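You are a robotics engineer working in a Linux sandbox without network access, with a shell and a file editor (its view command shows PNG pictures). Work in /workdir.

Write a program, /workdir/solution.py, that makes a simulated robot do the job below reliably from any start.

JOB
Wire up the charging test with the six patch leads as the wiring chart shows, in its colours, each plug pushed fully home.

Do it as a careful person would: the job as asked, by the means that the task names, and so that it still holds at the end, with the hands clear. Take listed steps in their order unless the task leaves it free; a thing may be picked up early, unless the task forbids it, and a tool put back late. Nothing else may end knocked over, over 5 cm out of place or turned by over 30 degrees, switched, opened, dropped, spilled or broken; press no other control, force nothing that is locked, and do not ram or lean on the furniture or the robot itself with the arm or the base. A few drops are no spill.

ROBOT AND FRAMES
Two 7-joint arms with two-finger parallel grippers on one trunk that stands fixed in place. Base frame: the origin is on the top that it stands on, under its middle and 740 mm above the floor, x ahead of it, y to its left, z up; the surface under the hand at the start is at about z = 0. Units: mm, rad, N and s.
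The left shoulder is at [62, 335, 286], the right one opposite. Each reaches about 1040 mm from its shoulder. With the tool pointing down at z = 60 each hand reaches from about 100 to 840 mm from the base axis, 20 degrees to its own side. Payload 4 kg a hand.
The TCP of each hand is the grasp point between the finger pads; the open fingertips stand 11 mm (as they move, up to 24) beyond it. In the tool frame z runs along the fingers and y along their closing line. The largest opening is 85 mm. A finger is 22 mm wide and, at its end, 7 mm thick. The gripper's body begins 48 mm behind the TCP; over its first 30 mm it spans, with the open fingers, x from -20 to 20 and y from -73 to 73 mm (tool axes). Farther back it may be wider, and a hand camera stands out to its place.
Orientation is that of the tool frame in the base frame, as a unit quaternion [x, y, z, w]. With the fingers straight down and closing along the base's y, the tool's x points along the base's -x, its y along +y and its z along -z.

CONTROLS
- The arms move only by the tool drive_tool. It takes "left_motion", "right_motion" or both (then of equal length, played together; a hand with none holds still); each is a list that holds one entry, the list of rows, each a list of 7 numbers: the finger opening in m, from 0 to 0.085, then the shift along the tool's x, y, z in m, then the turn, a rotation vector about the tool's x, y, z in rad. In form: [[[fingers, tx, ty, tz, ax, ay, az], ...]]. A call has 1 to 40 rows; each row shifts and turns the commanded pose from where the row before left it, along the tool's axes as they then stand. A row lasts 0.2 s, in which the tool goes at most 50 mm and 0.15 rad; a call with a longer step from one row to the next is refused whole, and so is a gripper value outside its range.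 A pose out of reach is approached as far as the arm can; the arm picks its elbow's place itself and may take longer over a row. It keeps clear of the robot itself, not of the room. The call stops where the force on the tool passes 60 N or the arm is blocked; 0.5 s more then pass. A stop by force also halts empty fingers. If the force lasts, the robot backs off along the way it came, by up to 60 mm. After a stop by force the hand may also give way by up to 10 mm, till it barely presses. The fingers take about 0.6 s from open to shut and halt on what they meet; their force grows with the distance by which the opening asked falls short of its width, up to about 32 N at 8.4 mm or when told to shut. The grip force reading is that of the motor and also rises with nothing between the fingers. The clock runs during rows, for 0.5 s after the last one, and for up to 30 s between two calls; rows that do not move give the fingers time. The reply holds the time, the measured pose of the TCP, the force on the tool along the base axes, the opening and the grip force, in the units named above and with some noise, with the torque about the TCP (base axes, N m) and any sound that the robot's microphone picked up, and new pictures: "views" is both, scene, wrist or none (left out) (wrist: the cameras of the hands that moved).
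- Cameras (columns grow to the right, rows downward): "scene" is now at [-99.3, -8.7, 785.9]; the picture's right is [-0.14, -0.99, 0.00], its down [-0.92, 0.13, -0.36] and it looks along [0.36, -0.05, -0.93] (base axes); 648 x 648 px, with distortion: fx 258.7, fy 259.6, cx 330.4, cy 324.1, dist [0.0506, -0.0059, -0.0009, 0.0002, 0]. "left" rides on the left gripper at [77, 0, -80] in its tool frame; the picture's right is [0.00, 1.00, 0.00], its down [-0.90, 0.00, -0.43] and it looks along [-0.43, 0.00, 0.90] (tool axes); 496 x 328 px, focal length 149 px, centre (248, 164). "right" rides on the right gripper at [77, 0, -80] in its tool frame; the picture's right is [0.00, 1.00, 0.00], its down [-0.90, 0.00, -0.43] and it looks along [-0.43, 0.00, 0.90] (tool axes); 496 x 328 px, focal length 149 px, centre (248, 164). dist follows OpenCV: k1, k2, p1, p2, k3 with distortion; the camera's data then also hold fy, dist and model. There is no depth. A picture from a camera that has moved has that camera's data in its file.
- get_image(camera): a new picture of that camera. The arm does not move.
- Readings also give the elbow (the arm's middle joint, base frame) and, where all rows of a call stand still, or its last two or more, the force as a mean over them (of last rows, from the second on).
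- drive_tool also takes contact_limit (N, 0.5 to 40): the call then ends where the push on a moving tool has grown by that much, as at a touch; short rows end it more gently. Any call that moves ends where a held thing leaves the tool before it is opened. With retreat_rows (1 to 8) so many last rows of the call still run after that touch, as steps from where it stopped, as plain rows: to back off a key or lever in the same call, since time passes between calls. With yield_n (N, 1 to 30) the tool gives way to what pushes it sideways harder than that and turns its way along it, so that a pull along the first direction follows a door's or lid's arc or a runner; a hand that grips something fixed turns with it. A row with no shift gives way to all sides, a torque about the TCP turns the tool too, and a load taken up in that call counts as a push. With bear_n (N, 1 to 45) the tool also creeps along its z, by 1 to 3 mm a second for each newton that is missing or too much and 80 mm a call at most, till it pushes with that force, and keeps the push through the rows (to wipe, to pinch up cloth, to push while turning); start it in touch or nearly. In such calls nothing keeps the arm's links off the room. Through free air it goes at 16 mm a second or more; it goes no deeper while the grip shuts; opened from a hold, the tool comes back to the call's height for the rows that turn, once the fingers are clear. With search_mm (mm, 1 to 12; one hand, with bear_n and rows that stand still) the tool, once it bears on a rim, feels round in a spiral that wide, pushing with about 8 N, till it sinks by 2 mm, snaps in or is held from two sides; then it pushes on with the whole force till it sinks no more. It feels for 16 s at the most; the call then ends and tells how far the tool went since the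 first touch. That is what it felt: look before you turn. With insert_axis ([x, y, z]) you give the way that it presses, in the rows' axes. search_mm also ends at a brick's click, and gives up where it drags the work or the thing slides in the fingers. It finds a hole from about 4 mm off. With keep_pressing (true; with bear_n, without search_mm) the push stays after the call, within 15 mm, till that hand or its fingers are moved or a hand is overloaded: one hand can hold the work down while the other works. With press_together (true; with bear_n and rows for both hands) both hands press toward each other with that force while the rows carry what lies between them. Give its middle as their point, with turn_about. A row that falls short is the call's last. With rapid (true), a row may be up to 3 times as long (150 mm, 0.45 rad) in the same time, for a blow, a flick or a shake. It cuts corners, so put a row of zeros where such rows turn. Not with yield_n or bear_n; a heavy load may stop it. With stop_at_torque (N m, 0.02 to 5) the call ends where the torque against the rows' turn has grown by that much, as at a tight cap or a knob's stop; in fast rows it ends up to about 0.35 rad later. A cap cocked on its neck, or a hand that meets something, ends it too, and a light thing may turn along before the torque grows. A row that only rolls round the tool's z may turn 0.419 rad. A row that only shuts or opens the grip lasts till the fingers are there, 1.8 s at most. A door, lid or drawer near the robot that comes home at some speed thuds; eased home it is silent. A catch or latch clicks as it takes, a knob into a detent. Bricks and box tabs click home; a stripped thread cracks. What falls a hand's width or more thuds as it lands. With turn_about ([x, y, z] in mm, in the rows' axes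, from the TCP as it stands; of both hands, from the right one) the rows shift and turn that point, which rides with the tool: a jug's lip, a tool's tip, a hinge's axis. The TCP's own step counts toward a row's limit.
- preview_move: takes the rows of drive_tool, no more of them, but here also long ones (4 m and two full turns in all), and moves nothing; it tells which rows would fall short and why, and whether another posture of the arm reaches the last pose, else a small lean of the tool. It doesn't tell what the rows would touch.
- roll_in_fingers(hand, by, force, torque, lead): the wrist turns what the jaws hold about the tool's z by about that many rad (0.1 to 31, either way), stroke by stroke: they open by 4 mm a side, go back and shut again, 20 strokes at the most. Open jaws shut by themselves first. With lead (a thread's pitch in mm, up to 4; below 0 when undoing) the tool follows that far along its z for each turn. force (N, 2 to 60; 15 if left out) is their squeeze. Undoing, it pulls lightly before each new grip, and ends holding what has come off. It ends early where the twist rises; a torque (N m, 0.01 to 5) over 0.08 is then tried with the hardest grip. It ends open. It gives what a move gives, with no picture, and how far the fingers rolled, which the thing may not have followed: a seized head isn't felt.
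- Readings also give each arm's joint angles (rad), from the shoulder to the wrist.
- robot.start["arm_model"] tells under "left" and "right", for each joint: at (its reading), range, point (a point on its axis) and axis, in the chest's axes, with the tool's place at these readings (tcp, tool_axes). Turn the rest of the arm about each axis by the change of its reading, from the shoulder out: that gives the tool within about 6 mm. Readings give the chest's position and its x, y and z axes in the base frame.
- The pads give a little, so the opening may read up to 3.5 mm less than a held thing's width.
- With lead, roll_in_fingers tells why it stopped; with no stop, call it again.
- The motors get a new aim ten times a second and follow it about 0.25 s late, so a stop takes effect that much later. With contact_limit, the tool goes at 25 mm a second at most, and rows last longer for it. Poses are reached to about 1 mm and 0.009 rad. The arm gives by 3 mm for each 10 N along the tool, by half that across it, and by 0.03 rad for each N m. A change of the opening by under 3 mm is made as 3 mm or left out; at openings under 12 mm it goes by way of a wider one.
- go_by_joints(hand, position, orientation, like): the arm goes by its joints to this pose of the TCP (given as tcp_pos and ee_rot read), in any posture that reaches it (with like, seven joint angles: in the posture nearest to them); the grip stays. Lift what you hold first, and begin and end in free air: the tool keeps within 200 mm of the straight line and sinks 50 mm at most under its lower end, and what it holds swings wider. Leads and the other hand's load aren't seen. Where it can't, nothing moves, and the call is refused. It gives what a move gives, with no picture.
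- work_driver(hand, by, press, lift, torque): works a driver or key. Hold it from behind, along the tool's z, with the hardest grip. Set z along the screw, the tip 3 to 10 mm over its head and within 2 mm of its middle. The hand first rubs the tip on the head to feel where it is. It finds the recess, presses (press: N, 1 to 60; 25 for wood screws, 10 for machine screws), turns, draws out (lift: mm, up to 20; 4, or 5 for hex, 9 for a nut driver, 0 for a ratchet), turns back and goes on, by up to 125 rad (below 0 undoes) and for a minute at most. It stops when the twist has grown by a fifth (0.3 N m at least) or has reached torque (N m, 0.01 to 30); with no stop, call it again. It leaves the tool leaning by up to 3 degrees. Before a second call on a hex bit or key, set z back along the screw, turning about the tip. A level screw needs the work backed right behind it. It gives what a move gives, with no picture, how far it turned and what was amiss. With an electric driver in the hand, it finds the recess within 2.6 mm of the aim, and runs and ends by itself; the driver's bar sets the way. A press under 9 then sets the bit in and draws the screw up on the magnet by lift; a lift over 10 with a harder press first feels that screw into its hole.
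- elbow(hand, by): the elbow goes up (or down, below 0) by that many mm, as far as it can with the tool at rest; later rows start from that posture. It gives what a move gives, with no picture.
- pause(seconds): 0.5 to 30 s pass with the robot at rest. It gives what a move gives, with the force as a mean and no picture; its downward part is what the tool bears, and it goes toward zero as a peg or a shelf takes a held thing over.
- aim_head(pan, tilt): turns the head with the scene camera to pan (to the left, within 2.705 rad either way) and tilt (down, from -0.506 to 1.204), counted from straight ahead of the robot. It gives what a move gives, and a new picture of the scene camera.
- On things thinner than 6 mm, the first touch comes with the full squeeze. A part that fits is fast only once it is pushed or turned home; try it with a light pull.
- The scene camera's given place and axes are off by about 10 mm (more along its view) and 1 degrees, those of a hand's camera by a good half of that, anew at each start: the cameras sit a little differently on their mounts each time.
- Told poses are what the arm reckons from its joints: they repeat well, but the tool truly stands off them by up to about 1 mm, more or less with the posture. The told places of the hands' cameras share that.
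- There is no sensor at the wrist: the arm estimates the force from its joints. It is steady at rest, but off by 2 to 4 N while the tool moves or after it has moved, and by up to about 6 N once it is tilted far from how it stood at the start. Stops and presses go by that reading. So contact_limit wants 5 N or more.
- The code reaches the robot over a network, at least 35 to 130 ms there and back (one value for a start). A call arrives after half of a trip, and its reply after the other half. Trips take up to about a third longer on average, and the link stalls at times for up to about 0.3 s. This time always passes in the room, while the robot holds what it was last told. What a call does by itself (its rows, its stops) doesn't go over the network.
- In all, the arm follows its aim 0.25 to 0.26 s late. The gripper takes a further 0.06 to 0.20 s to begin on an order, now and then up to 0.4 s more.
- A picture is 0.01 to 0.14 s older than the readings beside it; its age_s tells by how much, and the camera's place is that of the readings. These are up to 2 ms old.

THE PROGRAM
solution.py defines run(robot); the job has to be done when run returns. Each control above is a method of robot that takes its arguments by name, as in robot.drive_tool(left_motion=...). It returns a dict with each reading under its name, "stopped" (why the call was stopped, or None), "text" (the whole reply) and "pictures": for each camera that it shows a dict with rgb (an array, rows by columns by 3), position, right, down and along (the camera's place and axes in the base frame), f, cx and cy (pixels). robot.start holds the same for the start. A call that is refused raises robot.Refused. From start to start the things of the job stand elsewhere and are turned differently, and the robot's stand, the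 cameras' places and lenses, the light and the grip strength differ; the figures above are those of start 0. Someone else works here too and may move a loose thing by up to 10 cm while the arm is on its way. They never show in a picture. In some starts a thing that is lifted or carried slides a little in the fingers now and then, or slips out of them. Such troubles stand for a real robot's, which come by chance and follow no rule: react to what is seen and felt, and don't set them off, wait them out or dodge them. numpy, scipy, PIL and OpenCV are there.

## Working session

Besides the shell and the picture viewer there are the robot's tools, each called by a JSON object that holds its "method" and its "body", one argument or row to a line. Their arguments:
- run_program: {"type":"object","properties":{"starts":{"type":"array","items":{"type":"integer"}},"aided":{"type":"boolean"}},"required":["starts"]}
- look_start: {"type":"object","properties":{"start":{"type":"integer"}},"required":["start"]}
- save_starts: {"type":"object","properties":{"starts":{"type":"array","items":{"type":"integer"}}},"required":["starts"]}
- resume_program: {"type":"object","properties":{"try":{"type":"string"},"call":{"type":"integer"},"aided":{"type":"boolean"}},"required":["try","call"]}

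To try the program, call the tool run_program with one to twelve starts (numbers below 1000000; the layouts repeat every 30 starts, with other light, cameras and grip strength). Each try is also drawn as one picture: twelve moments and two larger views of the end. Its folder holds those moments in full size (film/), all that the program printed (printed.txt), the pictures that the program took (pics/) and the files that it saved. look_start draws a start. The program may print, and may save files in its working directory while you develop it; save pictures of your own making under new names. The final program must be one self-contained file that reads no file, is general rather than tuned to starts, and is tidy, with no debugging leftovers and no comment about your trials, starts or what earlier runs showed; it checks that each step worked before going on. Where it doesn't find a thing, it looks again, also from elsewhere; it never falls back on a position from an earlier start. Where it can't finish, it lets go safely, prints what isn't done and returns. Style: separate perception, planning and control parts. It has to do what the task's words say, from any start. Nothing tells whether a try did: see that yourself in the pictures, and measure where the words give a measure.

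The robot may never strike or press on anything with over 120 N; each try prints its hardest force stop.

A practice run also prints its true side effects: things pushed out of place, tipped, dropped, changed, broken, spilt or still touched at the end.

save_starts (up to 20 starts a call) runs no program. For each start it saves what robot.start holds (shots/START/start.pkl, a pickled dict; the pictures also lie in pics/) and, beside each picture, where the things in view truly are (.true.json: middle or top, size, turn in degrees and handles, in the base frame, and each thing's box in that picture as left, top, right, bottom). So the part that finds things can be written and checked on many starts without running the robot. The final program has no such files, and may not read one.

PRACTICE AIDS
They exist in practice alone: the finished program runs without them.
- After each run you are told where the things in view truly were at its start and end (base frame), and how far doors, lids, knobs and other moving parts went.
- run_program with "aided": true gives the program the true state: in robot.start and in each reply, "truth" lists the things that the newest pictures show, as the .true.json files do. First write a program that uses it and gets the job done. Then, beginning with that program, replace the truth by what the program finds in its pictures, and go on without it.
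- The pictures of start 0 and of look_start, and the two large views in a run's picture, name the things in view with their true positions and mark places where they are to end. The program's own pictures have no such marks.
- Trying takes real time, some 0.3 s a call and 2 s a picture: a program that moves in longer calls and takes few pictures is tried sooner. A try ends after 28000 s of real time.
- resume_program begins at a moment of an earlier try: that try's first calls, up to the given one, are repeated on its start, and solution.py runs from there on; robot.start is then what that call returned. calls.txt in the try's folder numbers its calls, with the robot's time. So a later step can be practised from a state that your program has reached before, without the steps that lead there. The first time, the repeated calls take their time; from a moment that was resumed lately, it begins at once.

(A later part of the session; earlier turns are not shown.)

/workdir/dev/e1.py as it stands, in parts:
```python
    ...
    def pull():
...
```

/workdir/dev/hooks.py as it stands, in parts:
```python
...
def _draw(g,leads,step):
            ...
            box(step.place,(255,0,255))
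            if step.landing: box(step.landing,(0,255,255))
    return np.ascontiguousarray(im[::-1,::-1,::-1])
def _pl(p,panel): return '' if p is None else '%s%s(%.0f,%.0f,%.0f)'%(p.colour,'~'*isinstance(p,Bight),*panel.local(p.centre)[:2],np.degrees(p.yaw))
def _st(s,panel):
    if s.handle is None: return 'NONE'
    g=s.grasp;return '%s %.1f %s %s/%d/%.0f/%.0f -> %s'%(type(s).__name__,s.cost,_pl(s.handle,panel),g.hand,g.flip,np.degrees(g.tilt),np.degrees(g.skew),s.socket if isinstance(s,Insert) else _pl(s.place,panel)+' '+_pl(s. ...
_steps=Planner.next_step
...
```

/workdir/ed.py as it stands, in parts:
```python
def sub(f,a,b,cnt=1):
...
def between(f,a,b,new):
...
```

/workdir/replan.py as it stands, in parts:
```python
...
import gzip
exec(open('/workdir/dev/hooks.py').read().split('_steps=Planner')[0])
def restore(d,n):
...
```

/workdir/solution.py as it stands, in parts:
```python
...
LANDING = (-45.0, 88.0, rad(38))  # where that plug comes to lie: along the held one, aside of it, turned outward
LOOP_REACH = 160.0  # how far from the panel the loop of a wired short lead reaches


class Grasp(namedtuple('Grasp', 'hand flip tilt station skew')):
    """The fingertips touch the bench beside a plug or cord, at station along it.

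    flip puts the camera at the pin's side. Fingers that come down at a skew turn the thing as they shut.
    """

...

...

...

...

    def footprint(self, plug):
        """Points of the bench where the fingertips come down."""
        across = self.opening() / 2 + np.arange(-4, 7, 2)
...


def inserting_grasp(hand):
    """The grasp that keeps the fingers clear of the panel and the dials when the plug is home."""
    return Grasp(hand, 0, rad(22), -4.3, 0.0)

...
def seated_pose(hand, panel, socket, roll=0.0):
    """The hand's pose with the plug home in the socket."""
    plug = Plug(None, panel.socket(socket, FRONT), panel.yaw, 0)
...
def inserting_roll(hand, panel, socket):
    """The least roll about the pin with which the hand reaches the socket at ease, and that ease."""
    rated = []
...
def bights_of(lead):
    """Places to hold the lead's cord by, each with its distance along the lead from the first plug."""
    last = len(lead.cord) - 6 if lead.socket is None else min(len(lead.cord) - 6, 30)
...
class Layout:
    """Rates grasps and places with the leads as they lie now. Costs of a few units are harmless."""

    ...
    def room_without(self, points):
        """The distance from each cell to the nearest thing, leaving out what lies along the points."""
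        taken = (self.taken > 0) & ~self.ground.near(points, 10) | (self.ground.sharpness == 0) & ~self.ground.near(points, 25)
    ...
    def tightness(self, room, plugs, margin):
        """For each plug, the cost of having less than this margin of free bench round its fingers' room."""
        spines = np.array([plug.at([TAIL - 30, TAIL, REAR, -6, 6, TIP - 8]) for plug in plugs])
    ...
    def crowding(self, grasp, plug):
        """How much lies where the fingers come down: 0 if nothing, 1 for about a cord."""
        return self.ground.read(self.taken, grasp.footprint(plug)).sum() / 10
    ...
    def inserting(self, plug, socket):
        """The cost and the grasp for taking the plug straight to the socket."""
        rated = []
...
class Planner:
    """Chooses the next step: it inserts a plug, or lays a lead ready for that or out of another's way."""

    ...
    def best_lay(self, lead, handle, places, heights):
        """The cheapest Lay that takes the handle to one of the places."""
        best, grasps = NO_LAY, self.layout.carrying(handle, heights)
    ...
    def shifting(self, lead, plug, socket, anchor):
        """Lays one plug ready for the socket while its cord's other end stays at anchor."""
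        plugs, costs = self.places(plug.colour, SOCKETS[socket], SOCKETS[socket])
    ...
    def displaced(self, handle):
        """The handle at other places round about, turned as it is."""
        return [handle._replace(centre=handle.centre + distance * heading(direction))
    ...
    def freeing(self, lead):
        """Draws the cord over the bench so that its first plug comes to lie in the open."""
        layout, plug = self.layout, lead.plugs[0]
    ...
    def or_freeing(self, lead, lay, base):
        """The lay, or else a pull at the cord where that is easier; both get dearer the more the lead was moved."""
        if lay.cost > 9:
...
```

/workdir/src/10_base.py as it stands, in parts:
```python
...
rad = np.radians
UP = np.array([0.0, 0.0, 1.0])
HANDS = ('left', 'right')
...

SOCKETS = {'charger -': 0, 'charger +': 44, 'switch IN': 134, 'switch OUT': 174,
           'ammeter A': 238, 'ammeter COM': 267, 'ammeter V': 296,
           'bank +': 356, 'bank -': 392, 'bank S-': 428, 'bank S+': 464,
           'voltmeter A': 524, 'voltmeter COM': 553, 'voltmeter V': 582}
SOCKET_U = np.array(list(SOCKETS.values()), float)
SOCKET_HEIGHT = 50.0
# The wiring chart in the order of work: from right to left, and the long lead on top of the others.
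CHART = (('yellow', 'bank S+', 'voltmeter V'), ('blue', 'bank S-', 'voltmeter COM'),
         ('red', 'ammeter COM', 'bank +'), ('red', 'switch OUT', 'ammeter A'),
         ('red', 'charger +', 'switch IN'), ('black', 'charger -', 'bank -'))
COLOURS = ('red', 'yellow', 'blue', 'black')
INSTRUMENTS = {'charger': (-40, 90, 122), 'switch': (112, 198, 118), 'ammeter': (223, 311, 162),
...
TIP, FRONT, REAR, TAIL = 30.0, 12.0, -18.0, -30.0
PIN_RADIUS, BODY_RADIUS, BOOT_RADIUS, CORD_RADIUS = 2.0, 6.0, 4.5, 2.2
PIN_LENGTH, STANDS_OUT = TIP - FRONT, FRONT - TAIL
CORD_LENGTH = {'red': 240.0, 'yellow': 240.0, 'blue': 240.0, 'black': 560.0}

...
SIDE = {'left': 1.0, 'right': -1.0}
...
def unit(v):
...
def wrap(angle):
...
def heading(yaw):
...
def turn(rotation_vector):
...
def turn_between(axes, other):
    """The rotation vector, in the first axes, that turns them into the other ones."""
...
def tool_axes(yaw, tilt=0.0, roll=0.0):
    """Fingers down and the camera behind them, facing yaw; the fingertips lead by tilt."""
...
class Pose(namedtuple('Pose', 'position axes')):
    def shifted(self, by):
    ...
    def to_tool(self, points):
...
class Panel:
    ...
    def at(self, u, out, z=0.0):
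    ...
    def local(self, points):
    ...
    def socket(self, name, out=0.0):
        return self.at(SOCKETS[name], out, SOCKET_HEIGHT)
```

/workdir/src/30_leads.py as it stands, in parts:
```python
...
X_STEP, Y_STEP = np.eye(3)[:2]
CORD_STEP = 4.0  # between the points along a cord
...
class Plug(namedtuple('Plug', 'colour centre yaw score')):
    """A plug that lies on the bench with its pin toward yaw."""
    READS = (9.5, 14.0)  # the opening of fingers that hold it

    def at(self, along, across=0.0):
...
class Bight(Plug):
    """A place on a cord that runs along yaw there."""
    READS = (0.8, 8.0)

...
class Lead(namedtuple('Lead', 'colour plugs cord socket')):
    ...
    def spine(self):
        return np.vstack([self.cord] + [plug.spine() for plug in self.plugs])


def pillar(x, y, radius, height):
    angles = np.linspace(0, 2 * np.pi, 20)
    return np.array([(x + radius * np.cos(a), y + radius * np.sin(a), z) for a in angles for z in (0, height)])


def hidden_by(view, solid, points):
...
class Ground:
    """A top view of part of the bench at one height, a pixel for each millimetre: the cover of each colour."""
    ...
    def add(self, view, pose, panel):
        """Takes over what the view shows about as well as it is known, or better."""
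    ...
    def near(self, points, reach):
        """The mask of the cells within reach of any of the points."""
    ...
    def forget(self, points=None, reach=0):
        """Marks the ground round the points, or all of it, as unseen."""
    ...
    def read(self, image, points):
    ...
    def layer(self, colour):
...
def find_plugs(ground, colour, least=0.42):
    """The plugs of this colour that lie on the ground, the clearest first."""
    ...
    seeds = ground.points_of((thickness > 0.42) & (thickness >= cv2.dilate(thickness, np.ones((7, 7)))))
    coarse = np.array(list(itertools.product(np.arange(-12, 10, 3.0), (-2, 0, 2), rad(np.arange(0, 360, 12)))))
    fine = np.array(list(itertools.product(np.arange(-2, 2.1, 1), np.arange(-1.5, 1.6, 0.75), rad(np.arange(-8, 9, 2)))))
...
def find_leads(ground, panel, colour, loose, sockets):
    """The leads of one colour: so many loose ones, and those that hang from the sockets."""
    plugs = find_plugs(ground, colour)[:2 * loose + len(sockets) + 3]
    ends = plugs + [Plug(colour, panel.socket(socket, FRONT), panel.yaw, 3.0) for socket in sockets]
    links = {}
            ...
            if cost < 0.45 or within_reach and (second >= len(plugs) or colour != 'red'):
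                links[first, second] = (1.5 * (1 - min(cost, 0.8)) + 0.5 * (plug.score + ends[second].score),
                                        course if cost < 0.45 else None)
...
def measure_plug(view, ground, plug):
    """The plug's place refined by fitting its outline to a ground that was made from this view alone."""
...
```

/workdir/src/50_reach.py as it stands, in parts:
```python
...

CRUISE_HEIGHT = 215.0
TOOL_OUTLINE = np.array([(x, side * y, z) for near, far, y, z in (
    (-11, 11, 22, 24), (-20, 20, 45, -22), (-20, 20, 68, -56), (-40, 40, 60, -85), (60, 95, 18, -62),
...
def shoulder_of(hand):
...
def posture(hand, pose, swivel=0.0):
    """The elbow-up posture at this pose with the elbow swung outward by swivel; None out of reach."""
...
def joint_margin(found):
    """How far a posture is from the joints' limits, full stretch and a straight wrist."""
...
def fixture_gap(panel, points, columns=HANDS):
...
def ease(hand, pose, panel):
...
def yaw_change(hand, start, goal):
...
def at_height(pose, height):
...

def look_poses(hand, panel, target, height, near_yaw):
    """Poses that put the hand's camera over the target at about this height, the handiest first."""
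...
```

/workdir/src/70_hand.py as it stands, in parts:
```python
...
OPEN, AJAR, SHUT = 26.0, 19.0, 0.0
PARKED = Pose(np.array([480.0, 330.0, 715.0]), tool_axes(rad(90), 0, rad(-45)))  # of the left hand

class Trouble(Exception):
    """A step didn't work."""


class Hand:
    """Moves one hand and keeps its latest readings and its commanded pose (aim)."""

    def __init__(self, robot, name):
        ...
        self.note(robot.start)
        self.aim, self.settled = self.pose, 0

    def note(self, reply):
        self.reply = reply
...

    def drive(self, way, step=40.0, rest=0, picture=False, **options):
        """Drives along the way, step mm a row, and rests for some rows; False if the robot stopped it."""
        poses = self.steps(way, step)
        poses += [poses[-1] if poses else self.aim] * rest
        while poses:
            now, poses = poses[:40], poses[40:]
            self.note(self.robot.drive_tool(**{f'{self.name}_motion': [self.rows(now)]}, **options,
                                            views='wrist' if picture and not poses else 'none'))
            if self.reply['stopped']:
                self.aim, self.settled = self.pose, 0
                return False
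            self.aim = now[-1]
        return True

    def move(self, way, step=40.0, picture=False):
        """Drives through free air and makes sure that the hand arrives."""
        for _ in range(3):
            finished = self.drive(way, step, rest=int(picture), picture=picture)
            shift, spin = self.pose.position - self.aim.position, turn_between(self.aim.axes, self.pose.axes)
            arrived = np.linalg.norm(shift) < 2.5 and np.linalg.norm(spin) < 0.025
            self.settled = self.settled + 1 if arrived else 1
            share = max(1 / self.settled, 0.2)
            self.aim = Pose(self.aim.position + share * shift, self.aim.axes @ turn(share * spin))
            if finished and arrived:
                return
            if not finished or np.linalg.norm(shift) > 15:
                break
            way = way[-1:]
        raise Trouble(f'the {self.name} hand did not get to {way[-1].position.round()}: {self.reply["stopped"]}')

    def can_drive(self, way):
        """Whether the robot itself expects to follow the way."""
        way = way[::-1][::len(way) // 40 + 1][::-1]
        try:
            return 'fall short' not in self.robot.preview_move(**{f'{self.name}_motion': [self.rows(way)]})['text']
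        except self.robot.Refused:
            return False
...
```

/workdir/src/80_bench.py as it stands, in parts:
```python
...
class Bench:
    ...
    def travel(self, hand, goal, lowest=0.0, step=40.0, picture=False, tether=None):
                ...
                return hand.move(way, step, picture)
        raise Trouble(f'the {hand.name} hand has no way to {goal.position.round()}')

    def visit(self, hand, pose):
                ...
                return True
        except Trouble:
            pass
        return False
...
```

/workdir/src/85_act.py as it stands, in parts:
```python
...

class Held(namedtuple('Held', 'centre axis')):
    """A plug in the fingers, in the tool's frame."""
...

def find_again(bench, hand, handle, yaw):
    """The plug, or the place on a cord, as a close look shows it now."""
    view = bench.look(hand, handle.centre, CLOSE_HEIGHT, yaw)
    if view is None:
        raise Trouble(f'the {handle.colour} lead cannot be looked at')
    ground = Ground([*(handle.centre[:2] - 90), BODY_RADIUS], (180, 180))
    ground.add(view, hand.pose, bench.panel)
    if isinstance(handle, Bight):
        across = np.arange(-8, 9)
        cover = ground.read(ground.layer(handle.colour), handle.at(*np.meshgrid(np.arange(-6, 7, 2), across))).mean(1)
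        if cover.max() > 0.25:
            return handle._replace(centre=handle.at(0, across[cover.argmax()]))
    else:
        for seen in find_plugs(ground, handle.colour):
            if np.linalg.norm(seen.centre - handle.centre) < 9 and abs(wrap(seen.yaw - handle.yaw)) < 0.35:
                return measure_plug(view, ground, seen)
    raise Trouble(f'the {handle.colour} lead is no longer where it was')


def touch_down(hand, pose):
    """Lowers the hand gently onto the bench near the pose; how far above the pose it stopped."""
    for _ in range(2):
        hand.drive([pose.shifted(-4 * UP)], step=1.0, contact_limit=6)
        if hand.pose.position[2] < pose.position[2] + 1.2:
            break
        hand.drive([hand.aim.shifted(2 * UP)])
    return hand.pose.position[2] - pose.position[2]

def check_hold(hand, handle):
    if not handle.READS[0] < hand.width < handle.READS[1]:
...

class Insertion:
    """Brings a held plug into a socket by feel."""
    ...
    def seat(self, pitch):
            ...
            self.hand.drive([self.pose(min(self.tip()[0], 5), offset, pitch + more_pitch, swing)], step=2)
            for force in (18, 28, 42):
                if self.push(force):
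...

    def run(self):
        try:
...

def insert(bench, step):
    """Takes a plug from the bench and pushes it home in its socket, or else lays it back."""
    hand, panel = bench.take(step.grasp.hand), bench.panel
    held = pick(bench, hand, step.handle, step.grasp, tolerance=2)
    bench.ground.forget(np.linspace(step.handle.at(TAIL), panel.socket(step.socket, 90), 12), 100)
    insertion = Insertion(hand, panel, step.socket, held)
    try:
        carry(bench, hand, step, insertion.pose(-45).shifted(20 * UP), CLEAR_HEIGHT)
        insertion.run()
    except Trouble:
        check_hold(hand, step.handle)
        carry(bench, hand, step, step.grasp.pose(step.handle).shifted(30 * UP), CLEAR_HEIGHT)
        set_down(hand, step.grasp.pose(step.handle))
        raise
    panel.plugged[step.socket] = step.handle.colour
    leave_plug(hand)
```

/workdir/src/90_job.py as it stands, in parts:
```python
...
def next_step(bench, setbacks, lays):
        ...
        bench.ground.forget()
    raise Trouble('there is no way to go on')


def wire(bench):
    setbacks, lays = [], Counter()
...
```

```bash
cd /workdir && rm -rf old/src_v2 && cp -r src old/src_v2 && python3 - <<'E'
from ed import *
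# ---- base
between('10_base.py',"# The wiring chart in the order","COLOURS =","""CHART = (('red', 'charger +', 'switch IN'), ('red', 'switch OUT', 'ammeter A'), ('red', 'ammeter COM', 'bank +'),
         ('black', 'charger -', 'bank -'), ('blue', 'bank S-', 'voltmeter COM'), ('yellow', 'bank S+', 'voltmeter V'))
""")
sub('10_base.py',"CORD_LENGTH = {","LOOP_REACH = 160.0  # how far from the panel the loop of a wired short lead reaches\nCORD_LENGTH = {")
sub('10_base.py',"""        return self.at(SOCKETS[name], out, SOCKET_HEIGHT)
""","""        return self.at(SOCKETS[name], out, SOCKET_HEIGHT)

    def depth_in_loops(self, points, spans):
        \"\"\"How deep each point lies under loops of cord that stand on these spans of u; below 0 outside.\"\"\"
        u, out, _ = self.local(points)
        depths = [50 - np.hypot(np.maximum(np.abs(u - (a + b) / 2) - abs(b - a) / 2 + 30, 0), np.maximum(out - LOOP_REACH + 50, 0))
                  for a, b in spans]
        return np.max(depths, 0) if depths else np.full(u.shape, -np.inf)

    def loops(self, links):
        \"\"\"The spans of u between the plugs that these links have in their sockets.\"\"\"
        ends = [[SOCKETS[socket] for socket in link[1:] if socket in self.plugged] for link in links]
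        return [(min(us), max(us)) for us in ends if us]
""")
# ---- perception
sub('30_leads.py',"np.arange(-12, 10, 3.0)","np.arange(-15, 19, 3.0)")
sub('30_leads.py',"""    plugs = find_plugs(ground, colour)[:2 * loose + len(sockets) + 3]
""","""    loops = panel.loops(link for link in CHART if link[0] == colour)
    plugs = [plug for plug in find_plugs(ground, colour) if plug.score > 0.75 or panel.depth_in_loops(plug.centre, loops) < -30]
    plugs = plugs[:2 * loose + len(sockets) + 3]
""")
sub('30_leads.py',"(1.5 * (1 - min(cost, 0.8)) + 0.5 * (plug.score + ends[second].score),","(1 - min(cost, 0.8) + plug.score + ends[second].score,")
sub('30_leads.py',"""    READS = (9.5, 14.0)  # the opening of fingers that hold it
""","""    WIDTH, READS = 2 * BODY_RADIUS, (9.5, 14.0)  # READS: the opening of fingers that hold it
""")
sub('30_leads.py',"    READS = (0.8, 8.0)","    WIDTH, READS = 2 * CORD_RADIUS, (0.8, 4.5)")
sub('30_leads.py',"""        return np.vstack([self.cord] + [plug.spine() for plug in self.plugs])
""","""        return np.vstack([self.cord] + [plug.spine() for plug in self.plugs])

    def curl(self, plug):
        \"\"\"1 if the cord bends round to the plug's right, -1 if to its left.\"\"\"
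        runs = np.diff(self.cord, axis=0)
        bend = wrap(np.diff(np.arctan2(runs[:, 1], runs[:, 0]))).sum()
        return 1 if (bend > 0) == (plug is self.plugs[0]) else -1
""")
# ---- reach
sub('50_reach.py',"""def look_poses(""","""def within_reach(hand, pose, panel):
    \"\"\"The pose, leaning toward the shoulder or away from it as far as the arm needs; None if that is no help.\"\"\"
    pivot = np.cross(UP, unit((shoulder_of(hand) - pose.position) * [1, 1, 0]))
    leaning = (Pose(pose.position, turn(lean * pivot) @ pose.axes) for lean in rad([0, 12, -12, 24, -24, 36]))
    return next((other for other in leaning if ease(hand, other, panel) > 0.3), None)


def lifting_way(hand, pose, panel):
    \"\"\"The way up from the pose till a short lead hangs free; None if there is none.\"\"\"
    tops = (within_reach(hand, at_height(pose, HANGING_HEIGHT - lower), panel) for lower in (0, 60))
    return next(([pose.shifted(50 * UP), top] for top in tops if top), None)


def landing_way(hand, pose, aside, panel):
    \"\"\"The way down toward the pose on which a hanging lead's other plug lands aside, and what is lost of SPREAD.\"\"\"
    for lost in (0, 20, 40):
        over = pose.shifted((SPREAD - lost) * aside)
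        way = [within_reach(hand, at_height(place, height), panel) for place, height in (
            (pose, HANGING_HEIGHT), (over, LANDING_HEIGHT + 70), (over, LANDING_HEIGHT))]
        if all(way):
            return way, lost
    return None, np.inf


def look_poses(""")
sub('50_reach.py',"CRUISE_HEIGHT = 215.0\n","""# Heights of the TCP: over all fixtures, with a short lead hanging over them, with its lower plug on the bench.
CRUISE_HEIGHT, HANGING_HEIGHT, LANDING_HEIGHT = 215.0, 340.0, 170.0
SPREAD = 70.0  # how far the hand moves sideways once that plug has landed, to open the lead into a V
""")
E
cat > src/60_plan.py <<'E'


# ======================================================================================================
# Planning: grasps, places and the next step
# ======================================================================================================

PAD_END, PAD_HALF_WIDTH = 24.0, 11.0
# A short lead as it lies after landing, along the held plug and aside of it: its cord, its other plug, that one's turn.
LANDED_CORD = np.array([(-60, 0), (-100, 0), (-135, 8), (-150, 30), (-125, 55), (-90, 70)], float)
LANDED_PLUG, LANDED_TURN = np.array([-35.0, 100.0]), rad(45)
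# Each of these links (by its first socket) comes after those that need the bench before it for their second plug.
AFTER = {'bank S-': ('bank S+',), 'ammeter COM': ('switch OUT', 'bank S-'), 'charger -': ('charger +', 'ammeter COM')}


class Grasp(namedtuple('Grasp', 'hand flip tilt station skew')):
    """The fingertips touch the bench beside a plug or cord, at station along it.

    flip puts the camera at the pin's side. Fingers that come down at a skew turn the thing as they shut.
    """

    def opening(self, handle):
        return handle.WIDTH + (28 if self.skew else 14)

    def yaw(self, handle):
        return handle.yaw + np.pi * self.flip + self.skew

    def pose(self, handle):
        axes = tool_axes(self.yaw(handle), self.tilt)
        pad_end = handle.at(self.station) * [1, 1, 0] + PAD_HALF_WIDTH * abs(np.sin(self.tilt)) * UP
        return Pose(pad_end - PAD_END * axes[:, 2], axes)

    def holding(self, handle):
        """The hand's pose once the fingers have shut and the thing is laid as the handle lies."""
        return self._replace(skew=0.0).pose(handle)

    def footprint(self, handle):
        """Points of the bench where the fingertips come down."""
        across = self.opening(handle) / 2 + np.arange(-4, 7, 2)
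        fingers = handle._replace(centre=handle.at(self.station), yaw=self.yaw(handle))
        return fingers.at(*np.meshgrid(np.arange(-12, 13, 2), np.r_[-across, across]))


def inserting_grasp(hand):
    """The grasp that keeps the fingers clear of the panel and the dials when the plug is home."""
    return Grasp(hand, 0, rad(22), -4.3, 0.0)


def carrying_grasps(skews):
    return [Grasp(hand, flip, rad(tilt), -3 + (-1) ** flip * tilt / 5.5, rad(skew))
            for hand, flip, tilt, skew in itertools.product(HANDS, (0, 1), (0, 12, -12, 24, -24, 36, -36), skews)]


def seated_pose(hand, panel, socket, roll=0.0):
    """The hand's pose with the plug home in the socket."""
    plug = Plug(None, panel.socket(socket, FRONT), panel.yaw, 0)
    level = inserting_grasp(hand).pose(plug).shifted((SOCKET_HEIGHT - BODY_RADIUS) * UP)
    spin = turn(roll * panel.inward)
    return Pose(plug.centre + spin @ (level.position - plug.centre), spin @ level.axes)


def standing_off(seat, panel):
    """The pose from which the hand approaches a socket, given its pose at the seat."""
    return seat.shifted(20 * UP - 63 * panel.inward)


def inserting_roll(hand, panel, socket):
    """The least roll about the pin with which the hand reaches the socket at ease, and that ease."""
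    rated = []
    for roll in rad([0, 7, 14, 21]) * -SIDE[hand]:
        pose = seated_pose(hand, panel, socket, roll)
        reach = min(joint_margin(posture(hand, pose.shifted(-out * panel.inward), 0.3)) for out in (0, 70))
        rated.append((min(reach / 0.15, 1) - abs(roll), roll))
    comfort, roll = max(rated)
    return roll, comfort


def inserting_hands(panel, socket):
    comforts = {hand: inserting_roll(hand, panel, socket)[1] for hand in HANDS}
    return [hand for hand in HANDS if comforts[hand] >= min(max(comforts.values()), 0.7)]


def right_of(plug):
    return heading(plug.yaw - np.pi / 2)


def spots(plugs, along, across=0.0):
    """Points along each of the plugs and across it, to the left."""
    centres, yaws = np.array([plug.centre for plug in plugs]), np.array([plug.yaw for plug in plugs])
    ahead = np.stack([np.cos(yaws), np.sin(yaws), 0 * yaws], 1)[:, None]
    along, across = (np.reshape(v, (-1, 1)) for v in (along, across))
    return centres[:, None] + along * ahead + across * np.cross(UP, ahead)


def bights_of(lead):
    """Places to hold the lead's cord by, each with its distance along the lead from the first plug."""
    last = len(lead.cord) - 6 if lead.socket is None else min(len(lead.cord) - 6, 30)
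    runs = [(index, lead.cord[index + 2] - lead.cord[index - 2]) for index in range(6, last, 6)]
    return [(Bight(lead.colour, lead.cord[index], np.arctan2(run[1], run[0]), 1.0), index * CORD_STEP - TAIL) for index, run in runs]


def twist_cost(colour, hand, start, goal):
    """The cost of twisting a cord that stays on the bench while the hand goes from start to goal."""
    return (0.12 if colour == 'black' else 0.35) * yaw_change(hand, start, goal) ** 2


class Wiring(namedtuple('Wiring', 'colour first second side')):
    """A way to wire a short lead: while one plug goes into the first socket, the other waits to one side (1 is right)."""

    def spans(self):
        return [(SOCKETS[self.first], SOCKETS[self.second]), (SOCKETS[self.first], SOCKETS[self.first] + 125 * self.side)]

    def waiting(self, panel):
        return Plug(self.colour, panel.at(SOCKETS[self.first] + LANDED_PLUG[1] * self.side, 85, BODY_RADIUS),
                    panel.yaw - self.side * LANDED_TURN, 1.0)


# With a side, the whole lead goes through the air and its other plug lands to that side of the held one.
Insert = namedtuple('Insert', 'cost lead handle grasp side socket')
Lay = namedtuple('Lay', 'cost lead handle grasp side place')
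Place = namedtuple('Place', 'cost place onward')  # onward: a plug as it will lie, and the socket that it is to go to
NO_STEP = Lay(np.inf, *[None] * 5)


def cheapest(steps):
    return min(steps, key=lambda step: step.cost, default=NO_STEP)


def dearer(step, by):
    return step._replace(cost=step.cost + by)


class Layout:
    """Rates grasps and places with the leads as they lie now. Costs of a few units are harmless."""

    def __init__(self, ground, panel, leads, setbacks, working_hand):
        self.ground, self.panel, self.leads = ground, panel, leads
        self.setbacks, self.working_hand = setbacks, working_hand
        self.wired = [link for link in CHART if all(socket in panel.plugged for socket in link[1:])]
        self.loops = panel.loops(link for link in self.wired if link[0] != 'black')
        self.taken = (cv2.GaussianBlur(ground.cover.max(2), (0, 0), 0.8) > 0.42).astype(np.float32)
        self.seats = {socket: {hand: seated_pose(hand, panel, socket) for hand in inserting_hands(panel, socket)}
                      for socket in SOCKETS}

    def room_without(self, points):
        """The distance from each cell to the nearest thing, leaving out what lies along the points."""
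        taken = (self.taken > 0) & ~self.ground.near(points, 10) | (self.ground.sharpness == 0) & ~self.ground.near(points, 25)
        for lead in self.leads:
            spine = lead.spine()
            taken |= self.ground.near(spine[cKDTree(points[:, :2]).query(spine[:, :2])[0] > 2], 3)
        return cv2.distanceTransform((~taken).astype(np.uint8), cv2.DIST_L2, 3)

    def shade(self, points, spans):
        """For each row of points, the cost of lying under or close to loops on these spans."""
        return np.clip((self.panel.depth_in_loops(points, spans).max(1) + 15) / 8, 0, 7)

    def tightness(self, room, plugs, margin):
        """For each plug, the cost of having less than this margin of free bench round its fingers' room."""
        spines = spots(plugs, [TAIL - 30, TAIL, REAR, -6, 6, TIP - 8])
        free = (self.ground.read(room, spines) + [22, 10, 0, 0, 0, 12]).min(1)
        return np.maximum(21 + margin - free, 0) / 8 + 3 * (free < 19) + self.shade(spines[:, 1:], self.loops)

    def covers(self, upper, lower):
        """Whether one lead lies on top of the other anywhere."""
        spine = lower.spine()
        touching = spine[cKDTree(upper.spine()[:, :2]).query(spine[:, :2])[0] < 5]
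        if upper is lower or not len(touching):
            return False
        around = touching[:, None] + 1.3 * np.array([[0, 0, 0], X_STEP, -X_STEP, Y_STEP, -Y_STEP])
        return self.ground.read(cv2.dilate(self.ground.layer(lower.colour), np.ones((2, 2))), around).mean(1).min() < 0.35

    def grasp_cost(self, grasp, handle, lifted):
        """The cost of reaching the handle like this and raising it, with the whole lead if lifted."""
        pose = grasp.pose(handle)
        comfort = ease(grasp.hand, pose, self.panel)
        if comfort > 0:
            comfort = min(comfort, ease(grasp.hand, pose.shifted(55 * UP), self.panel))
        if comfort <= 0 or lifted and not lifting_way(grasp.hand, pose, self.panel):
            return np.inf
        failed = sum(1.5 + 3 * (grasp == tried) for centre, tried in self.setbacks if np.linalg.norm(centre - handle.centre) < 12)
        return 2 * (1 - comfort) + failed + 0.4 * (grasp.hand != self.working_hand)

    def crowding(self, grasp, handle):
        """How much lies where the fingers come down: 0 if nothing, 1 for about a cord."""
        return self.ground.read(self.taken, grasp.footprint(handle)).sum() / 10

    def inserting(self, plug, socket, lifted):
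        """The cost and the grasp for taking the plug straight to the socket."""
        rated = []
        for hand, seat in self.seats[socket].items():
            grasp = inserting_grasp(hand)
            twist = 0 if lifted else twist_cost(plug.colour, hand, grasp.pose(plug), seat)
            rated.append((self.grasp_cost(grasp, plug, lifted) + twist, grasp))
        return min(rated)

    def carrying(self, handle, lifted):
        """The grasps that can move the plug or cord, each with its cost, the best first."""
        rated = []
        for skews in ((0,), (-35, 35)):
            if not rated or rated[0][0] > 2.5:
                costs = [(self.grasp_cost(grasp, handle, lifted), grasp) for grasp in carrying_grasps(skews)]
                rated += [(cost + 0.6 * abs(grasp.tilt) + 2 * abs(grasp.skew) + 2.5 * self.crowding(grasp, handle), grasp)
                          for cost, grasp in costs if cost < np.inf]
                rated.sort()
        return rated

    def wiring_cost(self, wiring):
        """The cost of landing the second plug for this wiring and of taking it from there to its socket."""
        waiting = wiring.waiting(self.panel)
        lost = min(landing_way(hand, standing_off(seat, self.panel), wiring.side * self.panel.along, self.panel)[1]
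                   for hand, seat in self.seats[wiring.first].items())
        return lost / 15 + 2 * self.shade(spots([waiting], [TAIL, TIP]), self.loops)[0] + min(self.inserting(waiting, wiring.second, False)[0], 12)


class Moves:
    """Finds the cheapest way to move a lead for some purpose."""

    def __init__(self, layout):
        self.layout, self.panel = layout, layout.panel

    def places(self, colour, us, outs, swings):
        return [Plug(colour, self.panel.at(u, out, BODY_RADIUS), wrap(self.panel.yaw + swing), 1.0)
                for u, out, swing in itertools.product(us, outs, rad(swings))]

    def displaced(self, handle):
        """The handle at other places round about, turned as it is."""
        return [handle._replace(centre=handle.centre + distance * heading(direction))
                for distance, direction in itertools.product((50, 80, 115, 150, 190, 230), rad(np.arange(0, 360, 20)))]

    def laying_cost(self, handle, grasp, side, place):
        pose = grasp.holding(place)
        comfort = min(ease(grasp.hand, pose.shifted(height * UP), self.panel) for height in (0, 65))
        if comfort <= 0:
            return np.inf
        if side:
            return 1.5 * (1 - comfort) + landing_way(grasp.hand, pose, side * right_of(place), self.panel)[1] / 25
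        return 1.5 * (1 - comfort) + twist_cost(handle.colour, grasp.hand, grasp.pose(handle), pose)

    def best_lay(self, lead, handle, places, side=0):
        """The cheapest Lay that takes the handle to one of the places."""
        best, grasps = NO_STEP, self.layout.carrying(handle, bool(side))[:8]
        for cost, place, onward in sorted(places, key=lambda entry: entry.cost)[:500] if grasps else ():
            if cost + grasps[0][0] >= best.cost:
                break
            if onward:
                cost += min(self.layout.inserting(*onward, bool(side))[0], 8)
            for grasp_cost, grasp in grasps:
                if cost + grasp_cost >= best.cost:
                    break
                best = cheapest([best, Lay(cost + grasp_cost + self.laying_cost(handle, grasp, side, place), lead, handle, grasp, side, place)])
        return best

    def staging(self, lead, wiring, keep_clear=(), keep_off=None):
        """Lifts the whole lead and lays it on free bench, ready for the wiring and off the spans to keep clear."""
        layout, options = self.layout, []
        room = layout.room_without(lead.spine())
        helds = self.places(lead.colour, np.arange(-200, 641, 28), (70, 100, 130, 165, 200, 240, 280), np.arange(-150, 181, 30))
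        for plug in lead.plugs:
            side = lead.curl(plug)
            landings = [held._replace(centre=held.at(*LANDED_PLUG * [1, -side]), yaw=held.yaw - side * LANDED_TURN) for held in helds]
            cords = spots(helds, *(LANDED_CORD * [1, -side]).T)
            outlines = np.concatenate([cords, spots(helds, [TAIL, TIP]), spots(landings, [TAIL, TIP])], 1)
            costs = layout.tightness(room, helds, 5) + layout.tightness(room, landings, 15)
            costs += np.minimum((layout.ground.read(room, cords) < 12).sum(1), 3) + layout.shade(cords, layout.loops) / 3
            costs += np.maximum(25 - fixture_gap(self.panel, outlines.reshape(-1, 3)), 0).reshape(len(helds), -1).max(1) / 5
            costs += np.linalg.norm(outlines[:, -3] - plug.centre, axis=1) / 400 + 0.3 * np.abs([held.yaw for held in helds])
            for weight, spans in keep_clear:
                costs += weight * layout.shade(outlines, spans)
            if keep_off is not None:
                costs += 6 * (cKDTree(keep_off).query(outlines)[0].min(1) < 30)
            firsts = helds if side == wiring.side else landings
            options.append(self.best_lay(lead, plug, [Place(cost + (side != wiring.side), held, (first, wiring.first))
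                                                      for cost, held, first in zip(costs, helds, firsts)], side))
        return cheapest(options)

    def shifting(self, lead, plug, socket, anchor):
        """Lays one plug ready for the socket while its cord's other end stays at anchor."""
        plugs = self.places(plug.colour, SOCKETS[socket] + np.arange(-180, 141, 20), (75, 95, 120, 150, 185, 220, 260),
                            [0, 25, -25, 55, -55, 90, -90])
        costs = self.layout.tightness(self.layout.room_without(plug.spine()), plugs, 6)
        slack = CORD_LENGTH[plug.colour] - 80
        places = [Place(cost + max(np.linalg.norm(place.at(TAIL) - anchor) - slack, 0) / 8 + 0.7 * abs(wrap(place.yaw - self.panel.yaw))
                        + np.linalg.norm(place.centre - self.panel.socket(socket, 90)) / 150, place, (place, socket))
                  for cost, place in zip(costs, plugs) if np.linalg.norm(place.centre - plug.centre) > 25]
        return self.best_lay(lead, plug, places)

    def freeing(self, lead):
        """Draws the cord over the bench so that its first plug comes to lie in the open."""
        layout, plug = self.layout, lead.plugs[0]
        room, options = layout.room_without(lead.spine()), []
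        for bight, run in bights_of(lead):
            targets = self.displaced(bight)
            pulls = [target.centre - plug.centre for target in targets]
            trailing = [plug._replace(centre=plug.centre + unit(pull) * max(np.linalg.norm(pull) - run, 0),
                                      yaw=np.arctan2(-pull[1], -pull[0])) for pull in pulls]
            centres = np.array([after.centre for after in trailing])
            costs = layout.tightness(room, trailing, 10) + layout.shade(spots(targets, 0), layout.loops)
            costs += layout.shade(spots([bight], 0), layout.loops) + np.linalg.norm(pulls, axis=1) / 300
            costs += np.maximum(110 - fixture_gap(self.panel, centres), 0) / 15 + 8 * (np.linalg.norm(centres - plug.centre, axis=1) < 30)
            if lead.socket:
                reach = np.linalg.norm(spots(targets, 0)[:, 0] - self.panel.socket(lead.socket, STANDS_OUT), axis=1)
                costs += np.where(reach > CORD_LENGTH[lead.colour] - run + 10, np.inf, 0)
            options.append(self.best_lay(lead, bight, [Place(cost, target, None) for cost, target in zip(costs, targets)]))
        return cheapest(options)

    def drawing_out(self, lead, spans, keep_off=None):
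        """Takes the long lead where it lies deepest under the spans, or on the points to keep off, and draws that part away."""
        layout, options = self.layout, []
        room = layout.room_without(lead.spine())

        def depth(points, under):
            nearness = -np.inf if keep_off is None else 30 - cKDTree(keep_off).query(points)[0]
            return np.maximum(self.panel.depth_in_loops(points, under), nearness)

        handles = [*lead.plugs, *(bight for bight, _ in bights_of(lead))]
        depths = np.array([depth(handle.spine(), spans).max() for handle in handles])
        for handle, own_depth in zip(handles, depths):
            if own_depth > -40:
                targets = self.displaced(handle)
                centres = spots(targets, 0)[:, 0]
                passed = layout.ground.read(room, np.linspace(handle.centre, centres, 12)[3:]) < 20
                costs = np.maximum(depth(centres, [SOCKET_U[[0, -1]]]) + 95, 0) / 15 + layout.tightness(room, targets, 10) / 3
                costs += np.linalg.norm(centres - handle.centre, axis=1) / 150 + 3 * passed.mean(0) + (depths.max() - own_depth) / 25
                costs += self.panel.local(handle.centre)[1] / 100 + layout.shade(spots([handle], 0), layout.loops)
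                options.append(self.best_lay(lead, handle, [Place(cost, target, None) for cost, target in zip(costs, targets)]))
        return cheapest(options)


class Planner:
    """Chooses the next step: it inserts a plug, or lays a lead ready for that or out of another's way."""

    def __init__(self, layout, lays):
        self.layout, self.panel, self.moves, self.lays = layout, layout.panel, Moves(layout), lays
        self.open = [link for link in CHART if link not in layout.wired]

    def or_freeing(self, lead, lay):
        """The lay, or else a pull at the cord where that is easier; both get dearer the more the lead was moved."""
        if lay.cost > 11:
            turned = lead._replace(plugs=lead.plugs[::-1], cord=lead.cord[::-1])
            lay = cheapest([lay] + [dearer(self.moves.freeing(end), 10) for end in (lead, turned)[:len(lead.plugs)]])
        return dearer(lay, 2 + 2 * self.lays[lead.colour])

    def inserting(self, lead, plug, socket, side=0):
        cost, grasp = self.layout.inserting(plug, socket, bool(side))
        return Insert(cost + 6 * self.layout.crowding(grasp, plug), lead, plug, grasp, side, socket)

    def plugging(self, lead, plug, socket, anchor):
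        """The best step toward getting this plug into the socket while the rest of its lead stays at anchor."""
        direct = self.inserting(lead, plug, socket)
        if direct.cost < 3:
            return direct
        return cheapest([direct, self.or_freeing(lead, self.moves.shifting(lead, plug, socket, anchor))])

    def beginning(self, lead, wiring):
        """The best step toward the wiring with this loose short lead."""
        direct = cheapest(dearer(self.inserting(lead, plug, wiring.first, wiring.side), 10 * (lead.curl(plug) != wiring.side))
                          for plug in lead.plugs)
        if direct.cost < 3:
            return direct
        return cheapest([direct, self.or_freeing(lead, self.moves.staging(lead, wiring))])

    def wirings(self, link):
        """The ways to wire a short link, each with its cost, the best first."""
        ways = [Wiring(link[0], *order, side) for order in (link[1:], link[:0:-1]) for side in (-1, 1)]
        return sorted((self.layout.wiring_cost(wiring), wiring) for wiring in ways)

    def clearing(self, lead, wiring, wanted):
        """The best step that takes a lead out of the way of the wiring and off the lead that is wanted for it."""
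        keep_off = wanted.spine() if wanted is not lead else None
        if lead.colour == 'black':
            return dearer(self.moves.drawing_out(lead, wiring.spans(), keep_off), 2 + 2 * self.lays['black'])
        own = [link for link in self.open if link[0] == lead.colour][-1]
        others = [(SOCKETS[left], SOCKETS[right]) for colour, left, right in self.open if colour not in (lead.colour, 'black')]
        return self.or_freeing(lead, self.moves.staging(lead, self.wirings(own)[0][1], [(3, wiring.spans()), (0.5, others)], keep_off))

    def in_the_way(self, wanted, wiring):
        """The leads that have to be moved before the wanted one can be wired like this."""
        leads = [lead for lead in self.layout.leads if lead is not wanted]
        return [lead for lead in leads if self.panel.depth_in_loops(lead.spine(), wiring.spans()).max() > 8
                or self.layout.covers(lead, wanted)]

    def short_step(self, links):
        """The best step toward one of these short links; no other lead is to lie under its loop once it is wired."""
        layout, options = self.layout, []
        band = [(SOCKETS[left], SOCKETS[right]) for colour, left, right in self.open if colour != 'black']
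        for link in links:
            for (cost, wiring), lead in itertools.product(self.wirings(link), layout.leads):
                if lead.colour == link[0]:
                    in_the_way = self.in_the_way(lead, wiring)
                    cost += 3 * (link[0] != 'red') + 4 * (link[0] == 'red' and self.panel.depth_in_loops(lead.spine(), band).max() < 0)
                    options.append((cost + 10 * len(in_the_way), wiring, lead, in_the_way))
        best = NO_STEP
        for cost, wiring, lead, in_the_way in sorted(options, key=lambda option: option[0])[:5]:
            if cost + 2 * len(in_the_way) < best.cost:
                on_top = [upper for upper in layout.leads if any(layout.covers(upper, lower) for lower in in_the_way)]
                movable = {id(other): other for other in in_the_way + on_top}.values()
                steps = [dearer(self.clearing(other, wiring, lead), 4 * sum(layout.covers(upper, other) for upper in layout.leads))
                         for other in movable]
                if cheapest(steps).cost > 20 * len(in_the_way):
                    steps.append(dearer(self.beginning(lead, wiring), 20 * len(in_the_way)))
                best = cheapest([best, dearer(cheapest(steps), cost)])
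        return best

    def next_step(self):
        leads = self.layout.leads
        for colour, *sockets in self.open:
            for socket, other in (sockets, sockets[::-1]):
                if other in self.panel.plugged:
                    return cheapest(self.plugging(lead, lead.plugs[0], socket, self.panel.socket(other, STANDS_OUT))
                                    for lead in leads if lead.socket == other)
        due = [link for link in self.open if all(socket in self.panel.plugged for socket in AFTER.get(link[1], ()))]
        if due[0][0] != 'black':
            return self.short_step(due)
        return cheapest(self.plugging(lead, plug, socket, lead.plugs[index - 1].at(TAIL))
                        for lead in leads for index, plug in enumerate(lead.plugs) for socket in due[0][1:])
E
python3 - <<'E'
from ed import *
between('70_hand.py','    def drive(','    def can_drive','''    def drive(self, way, step=40.0, rest=0, picture=False, **options):
        """Drives along the way, step mm a row, and rests for some rows; False if the robot stopped it."""
        poses = self.steps(way, step)
        poses += [poses[-1] if poses else self.aim] * rest
        while poses:
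            now, width = poses[:40], self.width
            self.note(self.robot.drive_tool(**{f'{self.name}_motion': [self.rows(now)]}, **options,
                                            views='wrist' if picture and len(poses) <= 40 else 'none'))
            stopped, done, self.aim = self.reply['stopped'], len(now), now[-1]
            if stopped:
                done = 1 + int(np.argmin([np.linalg.norm(np.r_[pose.position - self.pose.position,
                                                               200 * turn_between(pose.axes, self.pose.axes)]) for pose in now]))
                self.aim, self.settled = self.pose, 0
            self.trail += now[:done]
            if stopped and not ('left the tool' in stopped and abs(self.width - width) < 1.5):
                return False
            poses = self.steps(poses[done:], step) if stopped else poses[done:]
        return True

    def move(self, way, step=40.0, picture=False):
        """Drives through free air and makes sure that the hand arrives. A cord that snags stops it."""
        for _ in range(3):
            finished = self.drive(way, step, int(picture), picture, **({'contact_limit': SNAG} if self.opening == SHUT else {}))
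            shift, spin = self.pose.position - self.aim.position, turn_between(self.aim.axes, self.pose.axes)
            arrived = np.linalg.norm(shift) < 2.5 and np.linalg.norm(spin) < 0.025
            self.settled = self.settled + 1 if arrived else 1
            share = max(1 / self.settled, 0.2)
            self.aim = Pose(self.aim.position + share * shift, self.aim.axes @ turn(share * spin))
            if finished and arrived:
                return
            if not finished or np.linalg.norm(shift) > 15:
                break
            way = way[-1:]
        raise Trouble(f'the {self.name} hand did not get to {way[-1].position.round()}: {self.reply["stopped"]}')

''')
sub('70_hand.py',"        self.aim, self.settled = self.pose, 0\n\n    def note","        self.aim, self.settled, self.trail = self.pose, 0, []\n\n    def note")
sub('70_hand.py',"PARKED =","SNAG = 12.0  # N\nPARKED =")
sub('70_hand.py','''    """A step didn't work."""
''','''    """A step didn't work."""


class NoWay(Trouble):
    """The hand can't get to a pose, and hasn't moved."""
''')
sub('80_bench.py',"raise Trouble(f'the {hand.name} hand has no way","raise NoWay(f'the {hand.name} hand has no way")
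sub('80_bench.py',"        except Trouble:\n            pass","        except NoWay:\n            pass")
between('85_act.py','def find_again','def touch_down','''def find_again(bench, hand, handle, yaw):
    """The plug, or the place on a cord, as a close look shows it now; where it is unclear, from other sides too."""
    best = None
    for swing, higher in ((0, 0), (1.2, 45), (-1.2, 45)):
        view = bench.look(hand, handle.centre, CLOSE_HEIGHT + higher, yaw + swing)
        if view is None:
            continue
        ground = Ground([*(handle.centre[:2] - 90), BODY_RADIUS], (180, 180))
        ground.add(view, hand.pose, bench.panel)
        if isinstance(handle, Bight):
            across = np.arange(-8, 9)
            cover = ground.read(ground.layer(handle.colour), handle.at(*np.meshgrid(np.arange(-6, 7, 2), across))).mean(1)
            if cover.max() > 0.25:
                return handle._replace(centre=handle.at(0, across[cover.argmax()]))
            break
        plugs = [plug for plug in find_plugs(ground, handle.colour) if np.linalg.norm(plug.centre - handle.centre) < 25]
        if plugs and (best is None or plugs[0].score > best.score):
            best = measure_plug(view, ground, plugs[0])
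        if not plugs and not swing or best and best.score > 0.8:
            break
    if best and np.linalg.norm(best.centre - handle.centre) < 9 and abs(wrap(best.yaw - handle.yaw)) < 0.35:
        return best
    raise Misplaced(f'the {handle.colour} lead does not lie as was thought')


''')
sub('85_act.py','class Held(','''class Misplaced(Trouble):
    """A close look didn't bear out the map; nothing has been touched."""


class Held(''')
sub('85_act.py',"step=1.0, contact_limit=6)\n        if hand.pose.position[2] <","step=1.2, contact_limit=6)\n        if hand.pose.position[2] <")
between('85_act.py','def check_hold','class Insertion','''def holds(hand, handle):
    return hand.opening == SHUT and handle.READS[0] < hand.width < handle.READS[1]


def check_hold(hand, handle):
    if not holds(hand, handle):
        raise Trouble(f'the {hand.name} hand does not hold the {handle.colour} lead (opening {hand.width} mm)')


def pick(bench, hand, handle, grasp, tolerance):
    """Takes a plug or cord from the bench; the fingers may come to rest on something tolerance high."""
    handle = find_again(bench, hand, handle, grasp.yaw(handle))
    pose = grasp.pose(handle)
    hand.grip(grasp.opening(handle))
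    bench.travel(hand, pose.shifted(45 * UP))
    hand.move([pose.shifted(16 * UP)], step=15)
    if touch_down(hand, pose) > tolerance:
        raise Trouble(f'something lies in the way of the fingers at the {handle.colour} lead')
    hand.grip(SHUT, picture=True)
    check_hold(hand, handle)
    hand.trail = [hand.aim]
    resting = at_height(hand.pose, max(hand.pose.position[2] - 1, pose.position[2]))
    return Held(resting.to_tool(handle.centre) * [1, 0, 1], heading(handle.yaw) @ pose.axes)


def carry(bench, hand, step, goal, aside):
    """Takes what the hand holds to the goal. With a side to the step, the lead's other plug lands toward aside."""
    panel, lead = bench.panel, step.lead
    if step.side:
        up, (down, _) = lifting_way(hand.name, hand.aim, panel), landing_way(hand.name, goal, aside, panel)
        if not (up and down):
            raise NoWay(f'the {hand.name} hand cannot lift the {lead.colour} lead to its place')
        hand.move(up, step=20)
        check_hold(hand, step.handle)
        bench.travel(hand, down[0], step=20, picture=True)
        hand.move(down[1:] + [goal], step=15)
    else:
        low = isinstance(step.handle, Bight) and lead.colour != 'black'
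        tether = (panel.socket(lead.socket, STANDS_OUT), CORD_LENGTH[lead.colour] - 10) if lead.socket else None
        bench.travel(hand, goal, 0 if low else CLEAR_HEIGHT, step=20, tether=tether)
    check_hold(hand, step.handle)


def set_down(hand, pose):
    """Lays what the hand holds on the bench from above the pose and draws the hand up."""
    hand.drive([pose.shifted(16 * UP)], step=10, contact_limit=SNAG)
    touch_down(hand, pose)
    hand.drive([hand.aim.shifted(UP)])
    hand.grip(OPEN)
    hand.drive([hand.aim.shifted(45 * UP)], step=15, contact_limit=SNAG)


def put_back(hand, handle, trail):
    """Lays what the hand still holds back where it was taken, along the way that it came."""
    if holds(hand, handle):
        hand.drive([pose for pose in trail[::-1] if pose.position[2] > trail[0].position[2] + 16], step=20, contact_limit=2 * SNAG)
        if np.linalg.norm(hand.pose.position - trail[0].position) < 60:
            set_down(hand, trail[0])


def lay(bench, step):
    """Moves a plug or a part of a cord to its place, or the whole lead with it."""
    hand = bench.take(step.grasp.hand)
    pick(bench, hand, step.handle, step.grasp, tolerance=2 if isinstance(step.handle, Bight) else 5)
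    pose, aside = step.grasp.holding(step.place), step.side * right_of(step.place)
    if step.side:
        bench.ground.forget(step.place.at([0, -120]) + 50 * aside, 110)
    else:
        bench.ground.forget(np.linspace(step.handle.centre, step.place.centre, 12), 90)
    try:
        carry(bench, hand, step, pose.shifted((55 if step.side else 30) * UP), aside)
    except Trouble:
        put_back(hand, step.handle, hand.trail)
        raise
    set_down(hand, pose)


''')
sub('85_act.py',"(18, 28, 42)","(18, 28, 40)")
between('85_act.py','def insert(',None,'''def insert(bench, step):
    """Takes a plug from the bench and pushes it home in its socket, or else lays it back."""
    hand, panel = bench.take(step.grasp.hand), bench.panel
    held = pick(bench, hand, step.handle, step.grasp, tolerance=2)
    insertion, aside = Insertion(hand, panel, step.socket, held), step.side * panel.along
    origin = panel.socket(step.socket, 140) + 90 * aside if step.side else step.handle.at(TAIL)
    bench.ground.forget(np.linspace(origin, panel.socket(step.socket, 90), 12), 110)
    trail = hand.trail
    try:
        carry(bench, hand, step, standing_off(insertion.pose(PIN_LENGTH), panel), aside)
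        hand.trail = []
        insertion.run()
    except Trouble:
        put_back(hand, step.handle, trail)
        raise
    panel.plugged[step.socket] = step.handle.colour
    leave_plug(hand)
''')
between('90_job.py','def wire(','def run(','''def carry_out(bench, step):
    """Takes the step and marks the ground that it may have changed as unseen."""
    spine = step.lead.spine()
    try:
        (insert if isinstance(step, Insert) else lay)(bench, step)
    except Misplaced:
        bench.ground.forget(spine, 110)
        hand = bench.hands[step.grasp.hand]
        bench.ground.add(hand.view(), hand.pose, bench.panel)
        raise
    except Trouble:
        bench.ground.forget(spine, 110)
        raise
    bench.ground.forget(spine, 45)


def wire(bench):
    setbacks, lays = [], Counter()
    for _ in range(MOST_STEPS):
        if len(bench.panel.plugged) == 2 * len(CHART):
            return
        step = NO_STEP
        try:
            step = next_step(bench, setbacks, lays)
            if step is NO_STEP:
                raise GivingUp('there is no way to go on')
            lays[step.lead.colour] += isinstance(step, Lay)
            carry_out(bench, step)
            if isinstance(step, Insert):
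                lays.clear()
        except Trouble as trouble:
            print(f'Trying again: {trouble}.')
            if step.handle:
                setbacks.append((step.handle.centre, step.grasp))
            let_go(bench)


''')
sub('90_job.py',"    raise Trouble('there is no way to go on')","    return NO_STEP")
sub('90_job.py',"raise GivingUp('there is no way to go on')","return")
sub('dev/hooks.py',"""            if step.landing: box(step.landing,(0,255,255))
""","""            if step.side: cv2.polylines(im,[px(step.place.at(*(np.vstack([[-30,0],LANDED_CORD,LANDED_PLUG])*[1,-step.side]).T))],False,(255,0,255),1)
""")
sub('dev/hooks.py',"_pl(s.place,panel)+' '+_pl(s.landing,panel))","_pl(s.place,panel))+' s%d'%s.side")
E
bash build.sh; python3 replan.py 018_start0:1 018_start3:1 018_start17:1 018_start26:1
```

```text
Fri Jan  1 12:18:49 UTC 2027
018_start0:1 True 0.5+0.2s Insert 0.2 red(345,99,84) left/0/22/0 -> ammeter A s1
018_start3:1 True 0.5+0.9s Insert 0.6 red(49,102,-64) right/0/22/0 -> switch OUT s-1
018_start17:1 True 0.7+1.4s Lay 4.9 red(55,81,-96) left/1/36/0 -> red(248,200,-60) s1
018_start26:1 True 0.5+3.5s Lay 16.4 red(348,126,128) left/0/0/0 -> red(332,165,-30) s1
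```

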